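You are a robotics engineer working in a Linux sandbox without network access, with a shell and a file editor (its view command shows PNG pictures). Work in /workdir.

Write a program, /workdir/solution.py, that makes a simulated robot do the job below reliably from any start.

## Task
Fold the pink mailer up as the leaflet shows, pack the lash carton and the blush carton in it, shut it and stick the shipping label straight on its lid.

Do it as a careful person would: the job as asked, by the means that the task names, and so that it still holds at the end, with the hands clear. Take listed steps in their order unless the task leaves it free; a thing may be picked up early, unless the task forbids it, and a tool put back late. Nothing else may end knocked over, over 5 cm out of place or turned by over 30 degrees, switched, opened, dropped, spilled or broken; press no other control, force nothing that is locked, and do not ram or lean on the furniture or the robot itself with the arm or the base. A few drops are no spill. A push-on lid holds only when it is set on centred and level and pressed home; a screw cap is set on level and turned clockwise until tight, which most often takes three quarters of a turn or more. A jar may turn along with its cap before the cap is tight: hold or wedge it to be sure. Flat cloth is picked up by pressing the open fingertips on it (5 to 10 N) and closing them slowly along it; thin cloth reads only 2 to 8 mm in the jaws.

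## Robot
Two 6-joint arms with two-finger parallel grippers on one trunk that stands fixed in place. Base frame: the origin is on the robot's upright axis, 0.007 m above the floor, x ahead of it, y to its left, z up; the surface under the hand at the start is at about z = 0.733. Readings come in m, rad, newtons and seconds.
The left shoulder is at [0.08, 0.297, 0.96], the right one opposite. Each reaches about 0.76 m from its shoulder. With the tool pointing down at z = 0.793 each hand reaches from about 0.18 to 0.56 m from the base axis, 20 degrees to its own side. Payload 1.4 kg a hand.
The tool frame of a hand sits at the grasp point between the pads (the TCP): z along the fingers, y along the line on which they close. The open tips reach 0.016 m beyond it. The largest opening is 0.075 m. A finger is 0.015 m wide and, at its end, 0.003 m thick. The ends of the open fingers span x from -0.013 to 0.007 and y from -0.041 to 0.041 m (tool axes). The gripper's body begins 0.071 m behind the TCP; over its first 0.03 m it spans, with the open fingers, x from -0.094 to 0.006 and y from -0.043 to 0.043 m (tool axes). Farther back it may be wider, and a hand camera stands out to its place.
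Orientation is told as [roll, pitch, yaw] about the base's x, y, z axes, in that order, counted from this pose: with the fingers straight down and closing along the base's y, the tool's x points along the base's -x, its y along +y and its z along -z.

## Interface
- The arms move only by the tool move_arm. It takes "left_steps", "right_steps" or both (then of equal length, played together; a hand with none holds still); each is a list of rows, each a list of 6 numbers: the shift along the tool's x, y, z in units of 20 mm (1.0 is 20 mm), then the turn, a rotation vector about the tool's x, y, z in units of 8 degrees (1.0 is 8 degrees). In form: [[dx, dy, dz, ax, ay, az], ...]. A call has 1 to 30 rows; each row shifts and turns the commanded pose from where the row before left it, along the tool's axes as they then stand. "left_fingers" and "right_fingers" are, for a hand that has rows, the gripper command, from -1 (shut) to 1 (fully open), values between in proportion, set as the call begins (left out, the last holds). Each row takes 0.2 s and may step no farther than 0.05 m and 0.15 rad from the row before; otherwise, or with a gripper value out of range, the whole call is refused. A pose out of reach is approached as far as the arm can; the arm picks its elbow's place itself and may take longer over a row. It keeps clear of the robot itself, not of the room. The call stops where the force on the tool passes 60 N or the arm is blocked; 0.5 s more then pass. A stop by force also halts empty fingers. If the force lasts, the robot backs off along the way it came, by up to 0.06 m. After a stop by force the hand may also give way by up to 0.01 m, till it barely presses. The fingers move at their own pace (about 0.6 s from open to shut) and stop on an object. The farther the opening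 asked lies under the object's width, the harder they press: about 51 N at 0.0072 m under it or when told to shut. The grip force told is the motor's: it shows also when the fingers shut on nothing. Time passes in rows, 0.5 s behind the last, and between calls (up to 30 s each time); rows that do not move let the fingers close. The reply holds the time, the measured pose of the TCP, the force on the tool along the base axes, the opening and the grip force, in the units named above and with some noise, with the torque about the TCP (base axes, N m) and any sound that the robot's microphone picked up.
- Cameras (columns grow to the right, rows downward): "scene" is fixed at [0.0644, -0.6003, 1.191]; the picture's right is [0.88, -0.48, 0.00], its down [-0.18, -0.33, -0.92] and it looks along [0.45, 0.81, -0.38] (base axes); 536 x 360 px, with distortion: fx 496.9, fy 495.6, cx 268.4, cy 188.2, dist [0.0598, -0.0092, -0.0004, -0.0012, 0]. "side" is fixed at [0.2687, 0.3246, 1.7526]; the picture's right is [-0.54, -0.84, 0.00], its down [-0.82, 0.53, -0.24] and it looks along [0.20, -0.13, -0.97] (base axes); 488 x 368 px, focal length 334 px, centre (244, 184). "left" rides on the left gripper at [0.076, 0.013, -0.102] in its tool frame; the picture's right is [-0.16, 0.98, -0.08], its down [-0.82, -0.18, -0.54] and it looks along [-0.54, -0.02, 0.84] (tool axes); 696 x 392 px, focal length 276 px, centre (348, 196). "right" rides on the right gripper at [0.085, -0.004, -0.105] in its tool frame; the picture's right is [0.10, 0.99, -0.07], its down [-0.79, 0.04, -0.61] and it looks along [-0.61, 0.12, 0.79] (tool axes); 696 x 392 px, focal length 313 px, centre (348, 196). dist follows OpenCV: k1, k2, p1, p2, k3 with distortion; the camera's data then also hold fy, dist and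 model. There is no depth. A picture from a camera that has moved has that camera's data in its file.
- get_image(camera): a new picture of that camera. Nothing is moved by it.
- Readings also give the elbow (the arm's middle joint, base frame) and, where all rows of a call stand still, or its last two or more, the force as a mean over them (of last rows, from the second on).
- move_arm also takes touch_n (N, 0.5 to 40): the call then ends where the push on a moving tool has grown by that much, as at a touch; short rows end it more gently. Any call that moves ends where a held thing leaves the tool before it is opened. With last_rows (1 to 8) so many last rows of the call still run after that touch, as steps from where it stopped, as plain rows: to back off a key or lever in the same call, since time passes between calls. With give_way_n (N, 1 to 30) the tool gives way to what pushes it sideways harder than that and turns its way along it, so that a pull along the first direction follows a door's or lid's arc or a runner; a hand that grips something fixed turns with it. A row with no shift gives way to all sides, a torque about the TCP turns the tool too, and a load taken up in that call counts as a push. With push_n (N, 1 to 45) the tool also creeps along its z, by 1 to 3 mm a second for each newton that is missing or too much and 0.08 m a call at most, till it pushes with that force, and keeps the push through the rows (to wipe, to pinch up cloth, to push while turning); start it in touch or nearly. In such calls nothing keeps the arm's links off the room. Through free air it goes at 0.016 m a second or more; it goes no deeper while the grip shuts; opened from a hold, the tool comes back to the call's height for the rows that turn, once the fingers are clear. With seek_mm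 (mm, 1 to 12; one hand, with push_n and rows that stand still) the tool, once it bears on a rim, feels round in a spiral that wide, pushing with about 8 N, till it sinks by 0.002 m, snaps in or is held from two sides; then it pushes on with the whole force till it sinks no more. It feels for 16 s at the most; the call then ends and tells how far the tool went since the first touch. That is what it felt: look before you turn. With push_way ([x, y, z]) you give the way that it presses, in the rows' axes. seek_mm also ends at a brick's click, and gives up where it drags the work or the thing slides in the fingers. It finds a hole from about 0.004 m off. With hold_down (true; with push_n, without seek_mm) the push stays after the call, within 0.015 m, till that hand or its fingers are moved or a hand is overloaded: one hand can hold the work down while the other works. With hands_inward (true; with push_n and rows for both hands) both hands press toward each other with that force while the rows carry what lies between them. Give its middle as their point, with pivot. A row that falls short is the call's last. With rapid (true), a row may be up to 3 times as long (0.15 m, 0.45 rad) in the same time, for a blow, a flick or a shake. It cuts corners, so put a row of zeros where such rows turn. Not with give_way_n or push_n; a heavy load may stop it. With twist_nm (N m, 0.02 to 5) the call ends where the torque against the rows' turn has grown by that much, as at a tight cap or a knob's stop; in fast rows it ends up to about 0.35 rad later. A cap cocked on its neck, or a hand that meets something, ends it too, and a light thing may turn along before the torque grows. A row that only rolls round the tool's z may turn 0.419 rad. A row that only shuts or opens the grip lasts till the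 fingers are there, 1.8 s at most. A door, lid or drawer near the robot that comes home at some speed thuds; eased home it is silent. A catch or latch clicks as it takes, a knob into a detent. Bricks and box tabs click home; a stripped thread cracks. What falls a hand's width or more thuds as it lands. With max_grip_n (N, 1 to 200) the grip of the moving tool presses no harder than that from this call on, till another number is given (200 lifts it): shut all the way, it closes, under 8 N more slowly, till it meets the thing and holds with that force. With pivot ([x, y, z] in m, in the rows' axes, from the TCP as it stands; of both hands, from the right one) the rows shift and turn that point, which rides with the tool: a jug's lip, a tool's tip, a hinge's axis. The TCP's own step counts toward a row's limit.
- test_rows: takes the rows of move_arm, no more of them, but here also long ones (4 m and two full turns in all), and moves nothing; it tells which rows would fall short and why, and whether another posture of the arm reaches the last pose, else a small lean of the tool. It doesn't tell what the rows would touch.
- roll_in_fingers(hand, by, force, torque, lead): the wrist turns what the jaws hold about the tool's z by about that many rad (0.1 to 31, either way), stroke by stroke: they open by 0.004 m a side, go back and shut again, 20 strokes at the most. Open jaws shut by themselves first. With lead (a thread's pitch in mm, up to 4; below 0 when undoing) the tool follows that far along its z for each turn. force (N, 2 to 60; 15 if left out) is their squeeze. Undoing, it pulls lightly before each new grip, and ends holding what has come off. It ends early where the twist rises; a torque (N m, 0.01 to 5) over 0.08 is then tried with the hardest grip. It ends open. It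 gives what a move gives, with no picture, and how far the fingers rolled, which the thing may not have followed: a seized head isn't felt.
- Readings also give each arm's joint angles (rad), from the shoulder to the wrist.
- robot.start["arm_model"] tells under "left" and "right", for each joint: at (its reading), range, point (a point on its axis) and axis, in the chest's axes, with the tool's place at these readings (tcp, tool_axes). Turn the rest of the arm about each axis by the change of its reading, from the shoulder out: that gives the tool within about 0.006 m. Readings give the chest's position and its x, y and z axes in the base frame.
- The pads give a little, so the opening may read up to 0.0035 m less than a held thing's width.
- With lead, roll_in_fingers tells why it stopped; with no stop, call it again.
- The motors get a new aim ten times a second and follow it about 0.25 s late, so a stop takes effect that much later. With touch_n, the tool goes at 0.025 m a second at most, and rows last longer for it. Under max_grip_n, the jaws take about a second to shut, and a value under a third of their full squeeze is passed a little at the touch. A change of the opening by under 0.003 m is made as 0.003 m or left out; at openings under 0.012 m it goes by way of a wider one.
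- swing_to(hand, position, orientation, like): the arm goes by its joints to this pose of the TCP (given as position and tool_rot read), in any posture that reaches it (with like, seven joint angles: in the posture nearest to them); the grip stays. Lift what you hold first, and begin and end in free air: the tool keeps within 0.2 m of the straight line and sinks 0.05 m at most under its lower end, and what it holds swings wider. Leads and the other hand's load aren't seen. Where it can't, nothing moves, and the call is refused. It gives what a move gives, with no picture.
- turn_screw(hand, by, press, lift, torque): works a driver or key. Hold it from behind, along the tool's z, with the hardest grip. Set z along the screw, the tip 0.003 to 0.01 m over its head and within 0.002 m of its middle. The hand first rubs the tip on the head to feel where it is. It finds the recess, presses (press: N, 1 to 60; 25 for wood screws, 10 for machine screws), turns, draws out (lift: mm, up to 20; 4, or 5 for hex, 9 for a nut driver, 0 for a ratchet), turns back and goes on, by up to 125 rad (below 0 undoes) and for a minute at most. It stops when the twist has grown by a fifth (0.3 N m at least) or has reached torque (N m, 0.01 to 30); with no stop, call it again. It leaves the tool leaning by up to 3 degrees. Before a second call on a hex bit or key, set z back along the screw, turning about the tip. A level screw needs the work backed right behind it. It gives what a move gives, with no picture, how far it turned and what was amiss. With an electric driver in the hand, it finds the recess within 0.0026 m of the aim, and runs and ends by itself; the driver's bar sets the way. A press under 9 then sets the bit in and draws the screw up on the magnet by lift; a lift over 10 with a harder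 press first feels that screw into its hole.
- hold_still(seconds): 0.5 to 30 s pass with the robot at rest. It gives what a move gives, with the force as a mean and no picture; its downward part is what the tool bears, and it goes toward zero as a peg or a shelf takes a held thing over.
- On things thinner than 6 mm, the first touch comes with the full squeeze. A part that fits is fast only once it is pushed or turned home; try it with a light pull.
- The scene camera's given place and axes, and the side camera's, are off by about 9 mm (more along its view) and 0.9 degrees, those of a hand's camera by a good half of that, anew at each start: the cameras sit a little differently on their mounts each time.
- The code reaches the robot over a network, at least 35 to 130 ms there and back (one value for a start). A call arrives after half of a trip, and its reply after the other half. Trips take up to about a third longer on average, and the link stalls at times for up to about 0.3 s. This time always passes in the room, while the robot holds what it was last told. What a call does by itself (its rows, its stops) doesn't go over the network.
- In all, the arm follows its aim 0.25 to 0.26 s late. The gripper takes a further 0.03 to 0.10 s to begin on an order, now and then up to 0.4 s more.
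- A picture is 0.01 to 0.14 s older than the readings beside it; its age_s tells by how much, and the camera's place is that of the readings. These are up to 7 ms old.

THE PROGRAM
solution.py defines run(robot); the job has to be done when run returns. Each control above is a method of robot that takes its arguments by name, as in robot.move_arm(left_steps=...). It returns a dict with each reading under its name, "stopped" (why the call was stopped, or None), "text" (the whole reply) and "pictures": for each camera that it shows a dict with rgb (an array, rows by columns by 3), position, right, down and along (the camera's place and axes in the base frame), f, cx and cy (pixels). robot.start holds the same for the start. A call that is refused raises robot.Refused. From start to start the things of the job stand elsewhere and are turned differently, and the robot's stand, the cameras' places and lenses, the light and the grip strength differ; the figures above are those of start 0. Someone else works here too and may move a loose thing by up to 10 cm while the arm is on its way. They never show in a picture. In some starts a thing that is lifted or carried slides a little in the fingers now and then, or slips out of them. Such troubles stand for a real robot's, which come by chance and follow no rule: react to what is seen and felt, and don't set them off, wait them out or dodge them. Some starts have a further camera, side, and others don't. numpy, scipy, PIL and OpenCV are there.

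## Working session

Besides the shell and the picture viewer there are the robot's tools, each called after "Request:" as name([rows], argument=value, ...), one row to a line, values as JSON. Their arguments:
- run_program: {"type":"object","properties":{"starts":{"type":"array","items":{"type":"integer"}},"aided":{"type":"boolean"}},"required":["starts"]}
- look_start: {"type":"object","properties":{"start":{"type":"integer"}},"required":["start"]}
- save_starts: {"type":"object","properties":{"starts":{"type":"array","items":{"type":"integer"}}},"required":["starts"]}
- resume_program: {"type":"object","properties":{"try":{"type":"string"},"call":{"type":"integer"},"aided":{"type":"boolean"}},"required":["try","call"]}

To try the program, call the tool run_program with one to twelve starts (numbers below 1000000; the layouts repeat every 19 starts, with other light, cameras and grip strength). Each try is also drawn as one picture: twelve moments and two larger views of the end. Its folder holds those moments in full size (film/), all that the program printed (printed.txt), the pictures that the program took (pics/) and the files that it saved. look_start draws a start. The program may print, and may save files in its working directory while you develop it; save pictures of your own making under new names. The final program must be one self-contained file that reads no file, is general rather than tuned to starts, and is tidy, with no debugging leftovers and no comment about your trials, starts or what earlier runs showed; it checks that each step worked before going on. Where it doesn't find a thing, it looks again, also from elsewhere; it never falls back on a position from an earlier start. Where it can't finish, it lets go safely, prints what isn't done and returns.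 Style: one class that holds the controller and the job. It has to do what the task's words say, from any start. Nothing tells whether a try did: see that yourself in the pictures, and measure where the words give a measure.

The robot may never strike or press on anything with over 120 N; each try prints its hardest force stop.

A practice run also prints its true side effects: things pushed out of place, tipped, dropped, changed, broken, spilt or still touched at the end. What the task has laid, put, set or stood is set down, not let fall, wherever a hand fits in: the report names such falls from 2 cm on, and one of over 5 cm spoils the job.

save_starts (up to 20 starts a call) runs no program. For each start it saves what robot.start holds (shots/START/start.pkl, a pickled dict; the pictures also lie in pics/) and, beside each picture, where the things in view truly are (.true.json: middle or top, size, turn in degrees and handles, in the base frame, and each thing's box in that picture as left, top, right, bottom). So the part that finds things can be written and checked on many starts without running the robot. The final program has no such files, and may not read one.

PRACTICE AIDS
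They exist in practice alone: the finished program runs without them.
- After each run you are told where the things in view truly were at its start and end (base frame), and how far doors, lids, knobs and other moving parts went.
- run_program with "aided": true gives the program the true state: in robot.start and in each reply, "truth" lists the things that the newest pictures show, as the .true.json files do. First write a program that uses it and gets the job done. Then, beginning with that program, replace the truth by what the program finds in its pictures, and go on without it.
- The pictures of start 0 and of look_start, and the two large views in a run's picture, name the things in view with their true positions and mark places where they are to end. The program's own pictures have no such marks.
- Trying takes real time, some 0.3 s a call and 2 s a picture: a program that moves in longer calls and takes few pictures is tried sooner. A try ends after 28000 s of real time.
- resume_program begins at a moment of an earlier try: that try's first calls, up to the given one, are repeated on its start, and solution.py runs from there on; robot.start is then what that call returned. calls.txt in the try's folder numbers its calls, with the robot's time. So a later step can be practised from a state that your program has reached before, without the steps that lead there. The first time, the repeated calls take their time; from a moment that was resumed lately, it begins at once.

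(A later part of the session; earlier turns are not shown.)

```bash
cd /workdir && cat src/a_head.py src/b_core.py
```

```text
"""Folds a roll-end mailer with two arms, packs two cartons in it, shuts it and labels it.

Lengths are in mm, forces in N and angles in rad unless a name or comment says degrees.
A pose is a 4x4 matrix. The mailer's frame lies on the table under the middle of its floor,
with x toward a side wall, y toward the lid and z up.
"""
import cv2
import numpy as np
from scipy import ndimage
from scipy.optimize import least_squares
from scipy.spatial.transform import Rotation

DEG = np.pi / 180
SIDE = {"left": 1, "right": -1}
OTHER = {"left": "right", "right": "left"}

# The arm: each joint's axis, the link behind it, its range, its motor's stiffness in N mm / rad,
# and how far it gives, unseen by the motor, for each rad that the motor gives.
AXES = (2, 1, 1, 1, 0, 2)
LINKS = np.array([[20, 0, 0], [0, 0, 264], [245, 0, 60], [0, 0, -74], [0, 0, 0], [-44, 0, -166.3]])
LOW = np.array([-2.58, -1.536, -1.536, -3.107, -1.536, -2.059])
HIGH = np.array([2.58, 2.059, 1.483, -0.035, 1.536, 2.059])
STIFFNESS = np.array([80, 80, 80, 28, 11, 10.5]) * 1e3
GIVE = np.array([0.24, 0.11, 0.04, 0.12, 0.08, 0.1])
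DOWN = np.diag([-1.0, 1.0, -1.0])
TIP = np.array([0.0, 0.0, 16.0])
BASE = np.eye(4)

# The arm's shape as rows of balls: the frame that carries a row, its first and last ball (x, y, z, radius), its count.
SHAPE = [(frame, np.linspace(first, last, count)) for frame, first, last, count in (
    (6, (0, 0, 10, 6), (-8, 0, -50, 16), 5), (6, (-12, 0, -4, 6), (-79, 0, -55, 10), 5),
    (6, (-85, -35, -67, 11), (-85, 35, -67, 11), 4), (6, (-5, -35, -67, 11), (-5, 35, -67, 11), 4),
    (6, (-45, -33, -67, 13), (-45, 33, -67, 13), 3), (6, (-44, 0, -100, 30), (-44, 0, -166, 33), 4),
    (6, (92, 0, -115, 20), (92, 0, -115, 20), 1), (6, (65, 0, -112, 8), (0, 0, -108, 8), 4),
    (3, (20, 0, -74, 34), (64, 0, -74, 36), 3), (3, (0, -20, 0, 33), (0, 20, 0, 33), 2),
    (2, (0, 0, 40, 45), (205, 0, 60, 35), 6))]

# Poses of the left hand for calibrating on the blank: x, y, height over the table, roll, pitch, yaw.
SURVEY = ((280, 170, 200, 0, 6, -20), (330, 200, 130, -30, 0, -10), (400, 230, 140, 0, -20, -80),
          (470, 230, 130, 15, 15, -105), (370, 230, 160, -5, 5, -65), (400, 150, 140, -20, -25, 10),
          (300, 160, 130, -10, 18, 25))

# The mailer's die cut.
CARD = 2.7
HALF_OUTLINE = np.array([
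    (12, -119.5), (95, -119.5), (95, -117.5), (123, -115.5), (147, -101.5), (147, -62.5), (144, -58),
    (161.3, -58), (161.3, -53.6), (168, -53.6), (229, -51.3), (229, -40), (231.5, -38), (231.5, -20),
    (229, -18), (229, 18), (231.5, 20), (231.5, 38), (229, 40), (229, 51.3), (168, 53.6), (161.3, 53.6),
    (161.3, 58), (144, 58), (147, 62.5), (147, 101.5), (123, 115.5), (95, 117.5), (91, 119.4), (87.2, 122),
    (98, 124.5), (110, 131.5), (121, 142.5), (131, 155), (140.3, 170), (140.3, 205), (87.2, 222.5),
    (87.2, 229.2), (82, 229.2), (82, 266), (80.5, 273.7), (76.1, 280.1), (69.7, 284.5), (62, 286)])
OUTLINE = np.r_[HALF_OUTLINE, HALF_OUTLINE[::-1] * [-1, 1], [(-9, -113), (-4, -109), (4, -109), (9, -113)]]

# Its panels: the one it hangs on, the way from there, how far out its crease lies, and its corners on the blank.
PANELS = {
    "floor": (None, (0, 0), 0, [(-98.2, -56.5), (98.2, -56.5), (98.2, 56.5), (-98.2, 56.5)]),
    "front": ("floor", (0, -1), 56.5, [(95, -56.5), (-95, -56.5), (-95, -119.4), (95, -119.4)]),
    "back": ("floor", (0, 1), 56.5, [(-95, 56.5), (95, 56.5), (95, 119.4), (-95, 119.4)]),
    "lid": ("back", (0, 1), 119.4, [(-87.2, 119.4), (87.2, 119.4), (87.2, 229.2), (-87.2, 229.2)]),
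    "tuck": ("lid", (0, 1), 229.2, [(-82, 229.2), (82, 229.2), (82, 270), (76, 281), (66, 286),
                                    (-66, 286), (-76, 281), (-82, 270)]),
    **{f"{side} {name}": (parent.format(side), (-sign, 0), crease, [(-sign * x, y) for x, y in corners])
       for side, sign in SIDE.items() for name, parent, crease, corners in (
           ("front ear", "front", 95, [(95, -59.5), (95, -117.5), (123, -115.5), (147, -101.5), (147, -62.5)]),
           ("back ear", "back", 95, [(95, 59.5), (95, 117.5), (123, 115.5), (147, 101.5), (147, 62.5)]),
           ("outer", "floor", 98.2, [(98.2, -58), (98.2, 58), (161.3, 58), (161.3, -58)]),
           ("top", "{} outer", 161.3, [(161.3, -53.6), (161.3, 53.6), (168, 53.6), (168, -53.6)]),
           ("inner", "{} top", 168, [(168, -53.6), (168, 53.6), (229, 51.3), (229, -51.3)]),
           ("wing", "lid", 87.2, [(87.2, 222.5), (87.2, 122), (98, 124.5), (110, 131.5), (121, 142.5),
                                  (131, 155), (140.3, 170), (140.3, 205)]))}}


def turn(axis, angle):
    """Rotation matrix about the x, y or z axis (0, 1, 2)."""
    c, s = np.cos(angle), np.sin(angle)
    i, j = (axis + 1) % 3, (axis + 2) % 3
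    rot = np.eye(3)
    rot[i, i], rot[i, j], rot[j, i], rot[j, j] = c, -s, s, c
    return rot


def from_rotvec(vec):
    return cv2.Rodrigues(np.array(vec, float))[0]


def to_rotvec(rot):
    return Rotation.from_matrix(rot).as_rotvec()


def pose(place=(0, 0, 0), rot=None):
    out = np.eye(4)
    out[:3, 3] = place
    if rot is not None:
        out[:3, :3] = rot
    return out


def nudge(six):
    """The small pose given by a shift and a rotation vector."""
    return pose(six[:3], from_rotvec(six[3:]))


def level_pose(x, y, z, yaw):
    return pose((x, y, z), turn(2, yaw))


def yaw_of(frame):
    return np.arctan2(frame[1, 0], frame[0, 0])


def invert(frame):
    return pose(-frame[:3, :3].T @ frame[:3, 3], frame[:3, :3].T)


def carry(frame, points):
    return np.asarray(points, float) @ frame[:3, :3].T + frame[:3, 3]


def between(a, b, share):
    spin = to_rotvec(a[:3, :3].T @ b[:3, :3])
    return pose(a[:3, 3] + share * (b[:3, 3] - a[:3, 3]), a[:3, :3] @ from_rotvec(share * spin))


def unit(vec):
    vec = np.asarray(vec, float)
    return vec / (np.linalg.norm(vec, axis=-1, keepdims=True) + 1e-12)


def wrap(angle, period=2 * np.pi):
    return (angle + period / 2) % period - period / 2


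def hand_rot(roll, pitch, yaw):
    """A hand's orientation from angles in degrees, counted from fingers down and closing along y."""
    return turn(2, yaw * DEG) @ turn(1, pitch * DEG) @ turn(0, roll * DEG) @ DOWN


def slant(lean, heading):
    """The direction that leans from straight down toward a heading, both in degrees."""
    return turn(2, heading * DEG) @ [np.sin(lean * DEG), 0, -np.cos(lean * DEG)]


def aimed(along, camera):
    """A hand's orientation from the way its fingers point and the side on which its camera stands."""
    along = unit(along)
    closing = unit(np.cross(along, camera))
    return np.array([np.cross(closing, along), closing, along]).T


def spot(frame, place, rot, push=(0, 0, 0)):
    """A point of a path, given in a frame: the fingertips' pose and the force with which they push."""
    return frame @ pose(place, rot), frame[:3, :3] @ np.asarray(push, float)


def folded(angles):
    """For each panel, the pose that takes it from the flat blank to where the creases' angles (degrees) put it."""
    frames = {"floor": BASE}
    for name, (parent, way, crease, _) in PANELS.items():
        if parent:
            rot = from_rotvec(np.array([way[1], -way[0], 0]) * angles.get(name, 0) * DEG)
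            hinge = np.array([way[0] * crease, way[1] * crease, CARD / 2])
            frames[name] = frames[parent] @ pose(hinge - rot @ hinge, rot)
    return frames


def arm_frames(hand, joints):
    """The frames at the six joints, each turned by its joint, and then the tool's."""
    place, rot, frames = np.array([60.0, 300 * SIDE[hand], 960]), np.eye(3), []
    for axis, angle, link in zip(AXES, joints, LINKS):
        rot = rot @ turn(axis, angle)
        frames.append(pose(place, rot))
        place = place + rot @ link
    return frames + [pose(place, rot @ DOWN)]


def arm_joints(hand, tool):
    """The joint angles for a tool pose, and how far they are from their limits (below 0: out of reach)."""
    rot = tool[:3, :3] @ DOWN
    wrist = tool[:3, 3] - rot @ LINKS[5] - [60, 300 * SIDE[hand], 960]
    yaw = np.arctan2(wrist[1], wrist[0])
    rest = turn(2, -yaw) @ rot
    pitch = np.arctan2(rest[0, 2], rest[2, 2])
    out, up = np.hypot(wrist[0], wrist[1]) - 20 + 74 * np.sin(pitch), wrist[2] + 74 * np.cos(pitch)
    span, upper, fore = np.hypot(out, up), 264, np.hypot(245, 60)
    shoulder = np.arctan2(out, up) - np.arccos(np.clip((upper**2 + span**2 - fore**2) / (2 * upper * span), -1, 1))
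    elbow = np.arccos(np.clip((span**2 - upper**2 - fore**2) / (2 * upper * fore), -1, 1)) - np.arctan2(245, 60)
    joints = np.array([yaw, shoulder, elbow, pitch - shoulder - elbow,
                       -np.arcsin(np.clip(rest[1, 2], -1, 1)), np.arctan2(rest[1, 0], rest[1, 1])])
    return joints, min((joints - LOW).min(), (HIGH - joints).min(), (upper + fore - span) / 100)


def arm_balls(frames):
    """Balls (x, y, z, radius) that fill the hand and the forearm."""
    return np.concatenate([np.c_[carry(frames[index], row[:, :3]), row[:, 3]] for index, row in SHAPE])


def ball_gap(some, others):
    return (np.linalg.norm(some[:, None, :3] - others[:, :3], axis=2) - some[:, None, 3] - others[:, 3]).min()


def block_gap(balls, frame, half):
    """How far the nearest of the balls is from a block, given by its middle's frame and half its size."""
    beyond = np.abs(carry(invert(frame), balls[:, :3])) - half
    return (np.linalg.norm(np.maximum(beyond, 0), axis=1) + np.minimum(beyond.max(1), 0) - balls[:, 3]).min()


def body_gap(frames):
    """How far the hand is from where the robot's own guard stops it in front of the shoulders."""
    guard = np.c_[carry(frames[6], [(-32, 0, -67), (82, 0, -120), (-44, 0, -185)]), [93, 45, 45]]
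    upper_arm = np.c_[np.linspace(frames[0][:3, 3] - [0, 0, 60], frames[2][:3, 3], 8), np.full(8, 30)]
    return min(block_gap(guard, pose((0, 0, 829)), (138, 440, 21)), ball_gap(guard[:2], upper_arm))


def joint_torques(frames, point, force):
    """The torque about each joint of a force that acts at a point of the hand."""
    places = np.array([f[:3, 3] for f in frames[:6]])
    axes = np.array([f[:3, axis] for f, axis in zip(frames, AXES)])
    return np.cross(axes, point - places) @ force


def true_tool(hand, joints, errors):
    """The tool's pose, given the joints' zero errors (6), the give of elbow and wrist (3) and a shift (3)."""
    frames = arm_frames(hand, joints)
    sag = joint_torques(frames, carry(frames[6], (-44, 0, -105)), np.array([0, 0, -0.011]))
    tool = arm_frames(hand, joints + errors[:6] + np.r_[0, 0, errors[6:9] * (sag[2:5] - [2.5, 0, 0]), 0])[6]
    tool[:3, 3] += errors[9:12]
    return tool


def camera_pose(picture):
    u, _, v = np.linalg.svd(np.array([picture["right"], picture["down"], picture["along"]]).T)
    return pose(1000 * np.asarray(picture["position"]), u @ v)


def project(view, points, eye=None):
    """Pixels (column, row) and depths of points in a view."""
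    local = carry(invert(view["eye"] if eye is None else eye), points)
    depth = np.maximum(local[..., 2], 1)
    u, v = local[..., 0] / depth, local[..., 1] / depth
    if view.get("dist") is not None:
        k1, k2, p1, p2, k3 = view["dist"]
        r = np.minimum(u * u + v * v, 1)
        gain = 1 + r * (k1 + r * (k2 + r * k3))
        u, v = u * gain + 2 * p1 * u * v + p2 * (r + 2 * u * u), v * gain + p1 * (r + 2 * v * v) + 2 * p2 * u * v
    pixels = np.stack([view["f"] * u + view["cx"] - 0.5, view.get("fy", view["f"]) * v + view["cy"] - 0.5], -1)
    return pixels, local[..., 2]


def in_view(view, pixels, depth, border=3):
    rows, cols = view["rgb"].shape[:2]
    return (depth > 15) & (pixels >= border).all(-1) & (pixels < [cols - 1 - border, rows - 1 - border]).all(-1)


def sample(image, pixels):
    """Interpolated values of an image at a 2-d array of pixels."""
    pixels = np.clip(pixels, -1e4, 1e4).astype(np.float32)
    return cv2.remap(image, pixels[..., 0], pixels[..., 1], cv2.INTER_LINEAR, borderMode=cv2.BORDER_REPLICATE)


def along_edges(corners, step, shortest=8):
    """Points spread along a closed polygon's longer edges, and the edges' directions there."""
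    points, ways = [], []
    for a, b in zip(corners, np.roll(corners, -1, 0)):
        length = np.linalg.norm(b - a)
        if length >= shortest:
            count = max(1, int(length / step))
            points += [a + (b - a) * (i + 0.5) / count for i in range(count)]
            ways += [(b - a) / length] * count
    return np.array(points), np.array(ways)


def log_pink(rgb):
    """How pink each pixel is; neither brightness nor a colour cast changes the differences."""
    return np.log(cv2.GaussianBlur(rgb.astype(np.float32), (0, 0), 0.7) + 12) @ np.float32([1, -2, 1])


def strongest_step(image, usable, pixels, normals, reach):
    """Where the image falls most steeply along each normal: offsets in pixels and heights of the steps."""
    offsets = np.arange(-reach - 3, reach + 3.01, 0.5)
    lines = pixels[:, None] + offsets[None, :, None] * normals[:, None]
    values, good = sample(image, lines), sample(usable.astype(np.float32), lines) > 0.5
    fall = 0.65 * (values[:, 4:-8] - values[:, 8:-4] + values[:, 5:-7] - values[:, 7:-5])
    index = np.arange(len(fall))
    best = (fall * (good[:, 12:] & good[:, :-12])).argmax(1).clip(1, fall.shape[1] - 2)
    before, peak, after = (fall[index, best + i] for i in (-1, 0, 1))
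    fine = ((before - after) / (before + after - 2 * peak - 1e-9) / 4).clip(-0.5, 0.5)
    return offsets[6:-6][best] + fine, peak * (good[index, best] & good[index, best + 12])


class MailerJob:
    """The controller of both arms and the job that they do."""

    def __init__(self, robot):
        self.robot = robot
        self.reading = robot.start
        self.aim = {hand: self.read_tool(hand) for hand in SIDE}
        self.errors = {hand: np.zeros(12) for hand in SIDE}
        self.trim = {hand: np.zeros(6) for hand in SIDE}
        self.goal = {hand: (self.aim[hand] @ pose(TIP), np.zeros(3)) for hand in SIDE}
        pictures = robot.start["pictures"]
        self.mount = {hand: invert(self.aim[hand]) @ camera_pose(pictures[hand]) for hand in SIDE}
        self.fixed_eye = {name: camera_pose(pictures[name]) for name in pictures if name not in SIDE}
        self.table = 740.0
        self.box = None
        self.heard = []

    # ---------------------------------------------------------------- readings

    def read_tool(self, hand):
        rot = Rotation.from_euler("xyz", self.reading[hand + "_tool_rot"]).as_matrix() @ DOWN
        return pose(1000 * np.asarray(self.reading[hand + "_position"]), rot)

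    def read_joints(self, hand):
        return arm_joints(hand, self.read_tool(hand))[0]

    def tool(self, hand):
        joints = self.read_joints(hand)
        if self.goal[hand][1].any():
            joints -= GIVE * (arm_joints(hand, self.aim[hand])[0] - self.trim[hand] - joints)
        return true_tool(hand, joints, self.errors[hand])

    def tip(self, hand):
        """The pose of the point midway between the fingertips."""
        return self.tool(hand) @ pose(TIP)

    def opening(self, hand):
        return 1000 * self.reading[hand + "_gripper_width"]

    def force(self, hand):
        return np.asarray(self.reading[hand + "_wrist_force"], float)

    def look(self, camera):
        view = dict(self.robot.get_image(camera=camera)["pictures"][camera], name=camera)
        if camera in SIDE:
            view.update(joints=self.read_joints(camera), eye=self.tool(camera) @ self.mount[camera])
        else:
            view.update(eye=self.fixed_eye[camera])
        return view

    # ---------------------------------------------------------------- motion

    def motor_joints(self, hand, tip):
        """The joint readings at which the fingertips truly have this pose."""
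        wanted = tip @ pose(-TIP)
        target = arm_joints(hand, wanted)[0]
        joints = target
        for _ in range(2):
            joints = joints + target - arm_joints(hand, true_tool(hand, joints, self.errors[hand]))[0]
        return joints

    def command(self, hand, tip, push):
        """The tool pose to ask for, so that the soft arm has its fingertips at tip while they push with push."""
        joints = self.motor_joints(hand, tip)
        joints += self.trim[hand] + joint_torques(arm_frames(hand, joints), tip[:3, 3], push) * (1 + GIVE) / STIFFNESS
        if arm_joints(hand, tip @ pose(-TIP))[1] < -0.05:
            raise RuntimeError(f"the {hand} hand can't reach {tip[:3, 3].round()}")
        return arm_frames(hand, np.clip(joints, LOW + 0.04, HIGH - 0.04))[6]

    def move(self, fingers=None, speed=150, squeeze=None, **paths):
        """Takes the hands together through lists of (fingertip pose, push), at most at speed in mm/s.

        A hand that has no list and holds the mailer down pushes back against the other.
        """
        for hand in set(SIDE) - set(paths):
            tip, hold = self.goal[hand]
            if hold[2] < -12:
                paths[hand] = [(tip, np.r_[-0.8 * push[:2], hold[2]]) for _, push in paths[OTHER[hand]]]
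        stops = {hand: [] for hand in paths}
        for index in range(max(map(len, paths.values()))):
            goals = {hand: path[min(index, len(path) - 1)] for hand, path in paths.items()}
            count = 1
            for hand, (tip, push) in goals.items():
                step = invert(self.goal[hand][0]) @ tip
                count = max(count, np.linalg.norm(step[:3, 3]) / (0.2 * speed),
                            np.linalg.norm(to_rotvec(step[:3, :3])) / 0.125,
                            np.linalg.norm(push - self.goal[hand][1]) / 6)
            count = int(np.ceil(count))
            for hand, (tip, push) in goals.items():
                start, load = self.goal[hand]
                stops[hand] += [self.command(hand, between(start, tip, i / count), load + (push - load) * i / count)
                                for i in range(1, count + 1)]
                self.goal[hand] = (tip, np.asarray(push, float))
        options = {hand + "_fingers": width / 37.5 - 1 for hand, width in (fingers or {}).items()}
        self.send(stops, options if squeeze is None else dict(options, max_grip_n=squeeze))

    def send(self, stops, options):
        """Turns commanded tool poses into rows and plays them."""
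        rows = {hand: [] for hand in stops}
        for aims in zip(*stops.values()):
            steps = [invert(self.aim[hand]) @ aim for hand, aim in zip(stops, aims)]
            count = int(max(max(np.linalg.norm(s[:3, 3]) / 48, np.linalg.norm(to_rotvec(s[:3, :3])) / 0.147)
                            for s in steps)) + 1
            for hand, aim, step in zip(stops, aims, steps):
                spin = to_rotvec(step[:3, :3]) / count
                rows[hand] += [np.r_[from_rotvec(-i * spin) @ step[:3, 3] / count / 20, spin / (8 * DEG)].tolist()
                               for i in range(count)]
                self.aim[hand] = aim
        for first in range(0, len(rows[hand]), 30):
            self.note(self.robot.move_arm(**{h + "_steps": r[first:first + 30] for h, r in rows.items()}, **options))
            if self.reading["stopped"] or "out of reach" in self.reading["text"]:
                for hand in stops:
                    self.aim[hand], self.goal[hand] = self.read_tool(hand), (self.tip(hand), np.zeros(3))
                    self.trim[hand] = np.zeros(6)
                raise RuntimeError(f"a move fell short ({self.reading['stopped'] or 'out of reach'})")

    def note(self, reply):
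        self.reading = reply
        self.heard += [line for line in reply["text"].splitlines() if "click" in line or "thud" in line]

    def settle(self, *hands, within=1.0):
        """In free air, corrects the commands for what friction and weight keep the hands from their goals."""
        for _ in range(3):
            off = [h for h in hands if np.linalg.norm(self.tip(h)[:3, 3] - self.goal[h][0][:3, 3]) > within]
            if not off:
                break
            for hand in off:
                miss = self.motor_joints(hand, self.goal[hand][0]) - self.read_joints(hand)
                self.trim[hand] = np.clip(self.trim[hand] + 0.8 * miss, -0.04, 0.04)
            self.move(**{hand: [self.goal[hand]] for hand in off})
```

```bash
cd /workdir && cat src/e_fold.py dev/e10.py dev/chain.py dev/devlib.py; cat m.sh build.sh last.sh
```

```text
    # ---------------------------------------------------------------- path points on the mailer

    def near(self, hand, place, along, camera=(0, -1, 0), push=(0, 0, 0), pad=(0, 0, 0), on=BASE):
        """A path point in the mailer's frame, given for the left hand and mirrored for the right.

        pad leads from place to the middle of the jaws; on is a panel's frame that carries it all along.
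        """
        flip = np.diag([SIDE[hand], 1, 1]) @ on[:3, :3]
        rot = aimed(flip @ along, flip @ camera)
        shift = rot[:, 1] * np.sign(rot[:, 1] @ flip @ pad) * np.linalg.norm(pad)
        return spot(self.box, carry(on, place) * [SIDE[hand], 1, 1] + shift, rot, flip @ push)

    def place_of(self, hand):
        """Where a hand's fingertips are in the mailer's frame, mirrored for the right hand."""
        return carry(invert(self.box), self.tip(hand)[:3, 3]) * [SIDE[hand], 1, 1]

    def shifted(self, hand, by):
        """The path point, without a push, that lies by so much (mailer's axes, mirrored) from the hand's goal."""
        return pose(self.box[:3, :3] @ (np.array([SIDE[hand], 1, 1]) * by)) @ self.goal[hand][0], np.zeros(3)

    def stand_by(self, hand):
        return self.near(hand, (-230, -70, 160), slant(15, 20), slant(90, -110))

    def hold_down(self, hand, x, y, along, camera, force=24, height=45):
        """Presses the mailer on the table with shut fingers."""
        point = lambda z, push=0: self.near(hand, (x, y, z), along, camera, (0, 0, -push))
        rise = [self.shifted(hand, (0, 0, z)) for z in (0, max(0, height - self.place_of(hand)[2]))]
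        self.move(fingers={hand: 0}, speed=200, **{hand: rise + [point(height), point(8), point(4), point(4, force)]})

    def let_go(self, hand, back=(0, 0, 100), width=None):
        """Takes the load off a hand, opens it to width and draws it back."""
        self.move(fingers=None if width is None else {hand: width},
                  **{hand: [self.shifted(hand, by) for by in ((0, 0, 0), (0, 0, 0), back)]})

    def grip(self, hand, force=200):
        """Shuts the jaws where they are; gives the width of what they hold."""
        self.move(fingers={hand: 0}, squeeze=force, **{hand: [self.goal[hand]] * (2 if force > 50 else 4)})
        return self.opening(hand)

    # ---------------------------------------------------------------- folding the tray

    def by_edge(self, hand, crease, y, pitch=0.0):
        """Gives a function for path points on arcs about the crease of a side panel that lies flat."""
        def arc(radius, angle, lean, inward=0, lift=0, pad=0, z=0):
            c, s = np.cos(angle * DEG), np.sin(angle * DEG)
            return self.near(hand, (crease - radius * c, y, z + radius * s), slant(lean, 0) + [0, pitch, 0], pad=(pad, 0, 0),
                             push=(inward * c + lift * s, 0, lift * c - inward * s))
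        return arc

    def prise(self, hand, arc, length, top=46):
        """Bends a flat side panel up by its cut edge, so that it stays ajar; tells whether the finger held on."""
        self.move(fingers={hand: 0}, speed=200, **{hand: [arc(length + 8, 0, 3, z=z) for z in (60, 8)]})
        path = [arc(length + 8, 0, 3, 0, -4)] * 2 + [arc(length + 4, 0, 3, 3, -4), arc(length, 0, 3, 6, -4), arc(length, 0, 3, 5.5, -1)]
        path += [arc(length, a, 3 - 0.4 * a, 5.5, 1.6 * min(1, a / 13)) for a in np.array([0, 0.1, 0.25, 0.5, 0.75, 1]) * top]
        self.move(speed=100, **{hand: path})
        held = np.linalg.norm(self.tip(hand)[:3, 3] - path[-1][0][:3, 3]) < 14
        status(self, f"V {held}", hand)
        self.move(fingers={hand: 0}, **{hand: [arc(length + 2, top - 6, -10), arc(length + 20, top - 16, 5)]})
        return held

    def pinch(self, hand, arc, length, depth=26):
        """Gets a finger under a panel that is ajar and pinches it."""
        self.move(fingers={hand: 30}, **{hand: [arc(length + 20, 16, 35, pad=15), arc(length + 12, 0, 48, pad=15, z=10)]})
        status(self, "before", hand)
        self.move(speed=60, **{hand: [arc(length - 10, 0, 48, 1, 0, 15, z=9)]})
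        status(self, "in", hand)
        self.move(speed=80, **{hand: [arc(length - 14, 28, 48, 2, 1, 15), arc(length - depth, 42, 48, 1, 1, 15)]})
        status(self, "under", hand)
        self.move(fingers={hand: 0}, squeeze=200, speed=40, **{hand: [arc(length - depth, 42, 48)]})
        status(self, "grip", hand)
        return self.opening(hand) > 1

    def start_wall(self, wall):
        """Starts the front or back wall's crease by pulling the wall up by its left ear."""
        way, pitch = (1, 0) if wall == "back" else (-1, 0.45)
        for _ in range(4):
            if self.prise("left", self.by_edge("left", -95, way * 82, 0.2 * (way > 0)), 52):
                if self.pinch("left", self.by_edge("left", -95, way * 90, pitch), 52):
                    break
        else:
            raise RuntimeError("no ear")
        place = self.place_of("left")
        point = lambda angle, pull: self.near("left", place, slant(48, 0) + [0, pitch, 0], push=(0, 0, pull), on=folded({wall: angle})[wall])
        self.move(left=[point(15, 2), point(32, 2), point(46 - 4 * way, 2)]); status(self, 50, "left"); snap(self, "f")
        self.move(left=[point(36, 1), point(22, 0)]); status(self, 22, "left")
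        self.let_go("left", (-45, 0, 25), 25)

    def fold_front_wall(self):
        def point(angle, radius=50, pull=0, press=0, late=0):
            frame = folded({"front": angle})["front"]
            lean, heading, camera = (np.interp(late or angle, (70, 92), pair) for pair in ((42, 43), (68, 22), (-180, -80)))
            return self.near("left", carry(frame, (-40, -56.5 - radius, -2)), slant(lean, heading), slant(90, camera), frame[:3, :3] @ [0, press, pull])
        self.move(fingers={"left": 0}, speed=200, left=[point(50, 120), point(20, 85), point(9, 80)])
        self.move(speed=100, left=[point(13, 52), point(17, 45, 2, 3), point(27, 47, 5, 3), point(45, 47, 7, 2)]); status(self, 45, "left"); snap(self, "l")
        self.move(left=[point(70, 46, 6, 2), point(92, 45, 5, 2), point(100, 46, 6, 1)]); status(self, 100, "left")
        self.move(left=[point(112, 48, 6)]); status(self, 112, "left"); self.move(left=[point(124, 50, 7)]); status(self, 124, "left")
        self.move(left=[point(140, 52, 9)]); status(self, 140, "left"); snap(self, "l")
        self.note(self.robot.hold_still(seconds=5))
        self.move(left=[point(125, 50, 4), point(105, 50, 2), point(85, late=99), point(66, 60, late=99), point(80, 120, late=99)]); status(self, "off", "left")

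    def behind_lid(self, angle, pull=0, depth=10, press=0, gap=40):
        """A path point at which the left hand's open jaws have the wing between them and push the lid at its edge."""
        fold, dip = (np.interp(angle, (5, 25, 50, 90, 145), values) * DEG for values in ((34, 30, 24, 8, -3), (-25, -10, 8, 25, 24)))
        along = np.array([np.cos(fold) * np.cos(dip), -np.sin(dip), -np.sin(fold) * np.cos(dip)])
        return self.near("left", (-87.2, 188, 0) + depth * along, along, (0, -1, 0), (pull * np.sin(fold) / 2, -press, pull), (0, 0, gap / 2),
                         folded({"back": angle})["back"])

    def fold_back_wall(self):
        self.hold_down("right", 0, 0, slant(38, 55), slant(90, -128), height=70); status(self, "hold", "right")
        low = lambda x, y, z: self.near("left", (x, y, z), slant(52, 28), pad=(0, 0, 20))
        self.move(fingers={"left": 40}, speed=200, left=[low(-175, 150, 50), low(-160, 165, 8), low(-115, 186, 8)]); status(self, "in", "left")
        self.move(speed=100, left=[self.behind_lid(16, 0.5, 0), self.behind_lid(28, 1.5)]); status(self, 28, "left"); snap(self, "f")
        self.move(left=[self.behind_lid(a, 2.3) for a in (45, 65, 85, 96)]); status(self, 96, "left"); snap(self, "f")
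        self.move(fingers={"left": 14}, left=[self.behind_lid(a, pull, gap=14) for a, pull in ((80, 1.3), (65, 0.7), (50, 0))]); status(self, 50, "left")
        self.hold_down("right", -200, -22, slant(35, 78), slant(90, -102), 28, 70); status(self, "hold", "right")
        self.move(left=[self.behind_lid(a, pull, press=pull / 2, gap=14) for a, pull in ((70, 1), (85, 1.6), (100, 2.2))]); status(self, 100, "left")
        self.move(left=[self.behind_lid(a, pull, press=1, gap=14) for a, pull in ((115, 2.2), (130, 2.2), (145, 3))]); status(self, 145, "left"); snap(self, "f")
        self.note(self.robot.hold_still(seconds=5))
        self.move(left=[self.behind_lid(a, pull, gap=14) for a, pull in ((130, 1.5), (110, 1), (90, 0.3), (78, 0))])
        self.let_go("left", (-90, -15, 40))

    def fold_ear(self, hand, wall):
        way, name = 1 if wall == "back" else -1, f"left {wall} ear"
        first, last = ((46, 60, -172), (38, 24, -174)) if way > 0 else ((30, 55, -165), (30, 10, -165))

        def point(angle, pull=0, gap=4, up=0):
            frame = folded({wall: self.angles[wall], name: angle})[name]
            lean, heading, camera = (np.interp(angle, (0, 135), pair) for pair in zip(first, last))
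            return self.near(hand, carry(frame, (-95 - 39, way * (82 + 6 * way), -gap)) + [0, 0, up], slant(lean, heading), slant(90, camera), frame[:3, :3] @ [pull / 4, 0, pull])
        self.move(fingers={hand: 0}, speed=200, **{hand: [self.near(hand, (-200, way * 75, 70), slant(*first[:2]), slant(90, first[2])), self.near(hand, (-175, way * 84, 35), slant(*first[:2]), slant(90, first[2])), point(0, gap=20)]}); status(self, "at", hand)
        self.move(speed=100, **{hand: [point(a, 2.5) for a in (15, 40, 65, 90)]}); status(self, 90, hand)
        self.move(speed=100, **{hand: [point(115, 2.5), point(140, 3.5), point(142, 3.5), point(142, 3.5)]}); status(self, 140, hand); snap(self, "t")
        self.move(**{hand: [point(120, 1.5), point(95, 0.5), point(70), point(60, gap=14)]}); status(self, "off", hand)
        self.let_go(hand, (-70, 0, 30))

    def roll_side(self, hand):
        def arc(radius, angle, lean, inward=0, lift=0, z=0):
            outer = min(angle / 3, 11)
            frame = folded({"left outer": outer, "left top": (angle - outer) * 0.6, "left inner": (angle - outer) * 0.4})["left inner"]
            push = np.array([inward, 0, lift]) * np.interp(angle, (5, 30), (1, 1.6))
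            return self.near(hand, carry(frame, (-98.2 - radius, 0, 0)) + [0, 0, z], slant(lean, 0), push=frame[:3, :3] @ push)
        self.prise(hand, arc, 131, 62)

        def point(outer, inner, radius, pull, lean, gap):
            frame = folded({"left outer": outer, "left top": inner / 2, "left inner": inner / 2})["left inner"]
            return self.near(hand, carry(frame, (-168 - radius, -12, -3)), slant(lean, 0) + [0, 0.45, 0], push=frame[:3, :3] @ [0, 0, pull], pad=(-gap / 2, 0, 0))
        self.move(**{hand: [point(10, 0, 80, 0, 35, 0), point(4, 0, 72, 0, 40, 0), point(4.5, 0, 52, 0, 40, 0), point(15, 0, 38, 1, 40, 0)]}); status(self, "under", hand)
        self.move(**{hand: [point(a, 12, 35, 1.8, 40 - a / 4, 0) for a in (35, 50, 70, 90)]}); status(self, "up", hand); snap(self, "f")
        self.move(fingers={hand: 64}, **{hand: [point(90, 12, 37, 1.8, 18, g) for g in (10, 37, 64)]}); status(self, "open", hand)
        self.move(**{hand: [point(90, a, 42, 4, 18, 64) for a in (30, 55)]}); status(self, 55, hand); snap(self, "f")
        self.move(**{hand: [point(90, a, 42, 4, 12, 64) for a in (80, 105)]}); status(self, 105, hand); snap(self, "f")
        astride = lambda z, gap, press=0: self.near(hand, (-100 + gap / 2, -12, z), (0, 0.45, -1), push=(0, 0, -press))
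        for z, gap in ((42, 46), (34, 36), (27, 24), (22, 10)):
            self.move(fingers={hand: gap * (gap > 10)}, **{hand: [astride(z, gap, 3)] * 2}); status(self, gap, hand); snap(self, "f")
        self.move(fingers={hand: 40}, **{hand: [astride(22, 10)] * 2 + [astride(100, 10)]}); status(self, "off", hand)

def relocate(j):
    j.look('side'); status(j,'seen'); j.box=j.gauge@true_box(j.robot.T); j.box[2,3]=j.table; j.angles=true_angles(j.robot.T)
def teleport(j,x,y,d):
    for h in SIDE: j.let_go(h,(-40,0,80))
    j.box=level_pose(x,y,j.table,(d-90)*DEG); r=j.robot.rep; q=r.d.qpos; q[0]=2
    j.move(speed=300,**{h:[j.hover(h,330,220,180,yaw=-20)] for h in SIDE})
    q[:3]=x/1e3,y/1e3,r.z; q[3:7]=np.cos((d-90)*DEG/2),0,0,np.sin((d-90)*DEG/2); j.note(j.robot.hold_still(seconds=.5)); r.touch={}
def steps(j):
    def front0():
        j.move(speed=250,**{h:[j.stand_by(h)] for h in SIDE}); j.look('left')
        j.hold_down('right',0,26,slant(32,2),slant(90,-192),25); status(j,'hold','right'); j.start_wall('front')
    yield 'front0',front0
    yield 'front',j.fold_front_wall
    yield 'back0',lambda:(j.move(left=[j.stand_by('left')],speed=250),j.start_wall('back'))
    yield 'back',j.fold_back_wall
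    def hold(h):
        j.move(speed=250,**{k:[j.shifted(k,(0,0,0)),j.shifted(k,(0,0,90)),j.stand_by(k)] for k in SIDE}); relocate(j)
        j.hold_down(h,-20,-20,slant(28,55),slant(90,-92),20,90); status(j,'hold',h)
    yield 'hold',lambda:hold('right')
    yield 'lears',lambda:(j.fold_ear('left','back'),j.fold_ear('left','front'))
    yield 'lside',lambda:j.roll_side('left')
def experiment(j,tag):
    if tag is None:
        j.calibrate(); j.gauge=j.box@invert(true_box(j.robot.T)); keep(j,'cal'); tag='cal'
    todo=list(steps(j)); names=[t for t,_ in todo]
    for t,f in todo[names.index(tag)+1 if tag in names else 0:][:int(j.robot.opt.get('k',99))]:
        f(); relocate(j); keep(j,t)

# ======================= development only =======================
import pickle, time, os, sys, traceback
np.set_printoptions(precision=1,suppress=True,linewidth=220)
_f=None; _p=print
def dprint(*a,**k):
    global _f
    if not os.path.basename(os.getcwd())[:3].isdigit(): return _p(*a,**k)
    if _f is None: _f=open('out.txt','w')
    _p(*a,**k,file=_f,flush=True)
class Rec:
    def __init__(s,robot):
        s.rep=None; s.opt={}; s.r=robot; s.start=robot.start; s.Refused=robot.Refused; s.log=[('start',{},robot.start,None)]; s.job=None; s.n=0; s.T={}; s.upd(robot.start)
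    def upd(s,r):
        s.fresh={t['name']:t for t in r.get('truth') or []}; s.T.update(s.fresh)
    def __getattr__(s,name):
        def f(**k):
            r=getattr(s.r,name)(**k); s.n+=1; s.upd(r); q=dict(r); q['n']=s.n
            if q.get('pictures') and not s.rep: q['pictures']={c:{**p,'rgb':cv2.imencode('.png',p['rgb'])[1]} for c,p in q['pictures'].items()}
            s.log.append((name,k,q,pickle.dumps({a:getattr(s.job,a,None) for a in('aim','goal','box','angles')}) if s.job else None))
            e=[l for l in r['text'].split('\n') if l and not l.startswith(('left_','right_','chest','time','taken')) and 'joints allow' not in l]
            if e and name!='test_rows': dprint('   !',s.n,r.get('time'),e)
            return r
        return f
    def save(s): pickle.dump(s.log,open('log.pkl','wb'))
TRUE_NAME={k:'pink mailer '+{'front':'front wall','back':'back wall','tuck':'tuck flap'}.get(k,k).replace('outer','outer wall').replace('inner','inner wall').replace('top','wall top').replace('wing','lid wing') for k in PANELS if k!='floor'}
def true_angles(T): return {k:T[n]['now'] for k,n in TRUE_NAME.items() if n in T}
def snap(j,*a,**k):
    if j.robot.rep: j.robot.rep.snap(*a,**k)
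def short(n): return ''.join(w[0] for w in n.split()[2:])
def true_box(T):
    m=T['pink mailer']; y=m['yaw']*DEG
    for n in('outer wall',):
        a,b=T.get('pink mailer right '+n),T.get('pink mailer left '+n)
        if a and b and 'pivot' in a: d=np.array(a['pivot'])-b['pivot']; y=np.arctan2(d[1],d[0])
    return level_pose(*(np.array(m['centre'])*1e3-[0,0,1.35]),y)
def status(j,tag='',*hands):
    R=j.robot; s=f'[{R.n} {j.reading["time"]}] {tag}'
    for h in hands: s+=f' {h[0]}{carry(invert(j.box),j.tip(h)[:3,3]).round()} F{(j.box[:3,:3].T@j.force(h)).round()} w{j.opening(h):.1f}'
    if 'pink mailer' in R.fresh and j.box is not None:
        d=invert(j.box)@getattr(j,'gauge',BASE)@true_box(R.fresh); s+=f' box{d[:3,3].round()} {yaw_of(d)/DEG:.0f}'+(f' tilt{R.fresh["pink mailer"]["tilt"]}' if R.fresh["pink mailer"]["tilt"] else '')
    s+=' '+' '.join(f"{short(n)}={t['now']:.0f}" for n,t in sorted(R.fresh.items()) if 'now' in t and abs(t['now'])>2.5)
    if R.rep: s+=' | '+' '.join(f'{k}:{f:.0f}'.replace(' ','_') for k,f in R.rep.touch.items() if f>.3); R.rep.touch={}
    dprint(s.replace('.  ',' ').replace('. ',' ').replace('.]',']').replace('  ',' '))
def keep(j,tag):
    d={k:v for k,v in j.__dict__.items() if k not in('robot',)}; d['reading']={k:v for k,v in d['reading'].items() if k!='pictures'}
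    if j.robot.rep: return j.robot.opt.get('nokeep') or pickle.dump((j.robot.rep.state(),d),open(f'/workdir/st/{tag}.pkl','wb'))
    pickle.dump((j.robot.n,tag,d),open(f'state_{j.robot.n}_{tag}.pkl','wb')); dprint('== state',j.robot.n,tag)
def make_job(robot):
    """fresh job, or the kept state that matches a resumed moment"""
    import glob
    R=Rec(robot)
    if robot.start.get('time',1)==0: j=MailerJob(R); R.job=j; return j,None
    st=robot.start
    for f in sorted(glob.glob('/workdir/runs/*/state_*.pkl'),reverse=True):
        n,tag,d=pickle.load(open(f,'rb')); r=d['reading']
        if abs(r['time']-st['time'])<.25 and all(np.abs(np.array(r[k])-st[k]).max()<.003 for k in('left_position','right_position')):
            j=MailerJob.__new__(MailerJob); j.__dict__.update(d); j.robot=R; j.reading=st; R.job=j; R.n=n; dprint('resumed',f); return j,tag
    raise Exception('no state '+st['text'])
def rpy(r,p,y): return Rotation.from_euler('xyz',[r,p,y],degrees=True).as_matrix()@DOWN
def run(robot):
    j,tag=make_job(robot)
    try: experiment(j,tag)
    except Exception: dprint(' <'.join(f'{f.name}:{f.lineno}' for f in traceback.extract_tb(sys.exc_info()[2])[:0:-1]),repr(sys.exc_info()[1])[:150])
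    finally: j.robot.save()
def replay(run):
    """job (from the run's or its parent's kept state) and its views"""
    import glob
    L=pickle.load(open(run+'/log.pkl','rb')); fs=sorted(glob.glob(run+'/state_*.pkl'),key=lambda f:int(f.split('state_')[1].split('_')[0]))
    first=open(run+'/out.txt').readline()
    if first.startswith('resumed'): fs=[first.split()[1]]
    j=MailerJob.__new__(MailerJob); j.__dict__.update(pickle.load(open(fs[0],'rb'))[2]); V=[]; T={}
    for name,k,r,st in L:
        if 'left_position' in r: j.reading=r
        if st: j.__dict__.update(pickle.loads(st))
        fresh={t['name']:t for t in r.get('truth') or []}; T={**T,**fresh}
        if name=='get_image':
            c=k['camera']; v=dict(r['pictures'][c],name=c,n=r['n'],T=T,fresh=fresh,reading=j.reading,box=j.box,angles=getattr(j,'angles',None)); v['rgb']=cv2.imdecode(v['rgb'],1)
            if c in SIDE: v.update(joints=j.read_joints(c),eye=j.tool(c)@j.mount[c])
            else: v['eye']=j.fixed_eye[c]
            V.append(v)
    return j,V,L
def dirn(lean,az): return np.array([np.sin(lean*DEG)*np.cos(az*DEG),np.sin(lean*DEG)*np.sin(az*DEG),-np.cos(lean*DEG)])
#!/bin/bash
cd /workdir; ./build.sh dev/e10.py dev/chain.py && python3 rep.py "$@" | sed 's/[LR].tip>floor:[12].//; s/box. *-*0 -*0 -*0. -*0//' | cut -c1-230
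#!/bin/bash
# build.sh exp.py : dev build ; build.sh : final
cd /workdir
if [ -n "$1" ]; then cat src/[a-y]_*.py dev/devlib.py $@ > solution.py; cat src/[a-y]_*.py dev/devlib.py > lib.py; else cat src/*.py > solution.py; fi
python3 -m py_compile solution.py
#!/bin/bash
cd /workdir; n=$(ls runs | tail -1 | cut -d_ -f1); for d in runs/${n}_*; do echo "## $d"; cat $d/out.txt; done; date
```

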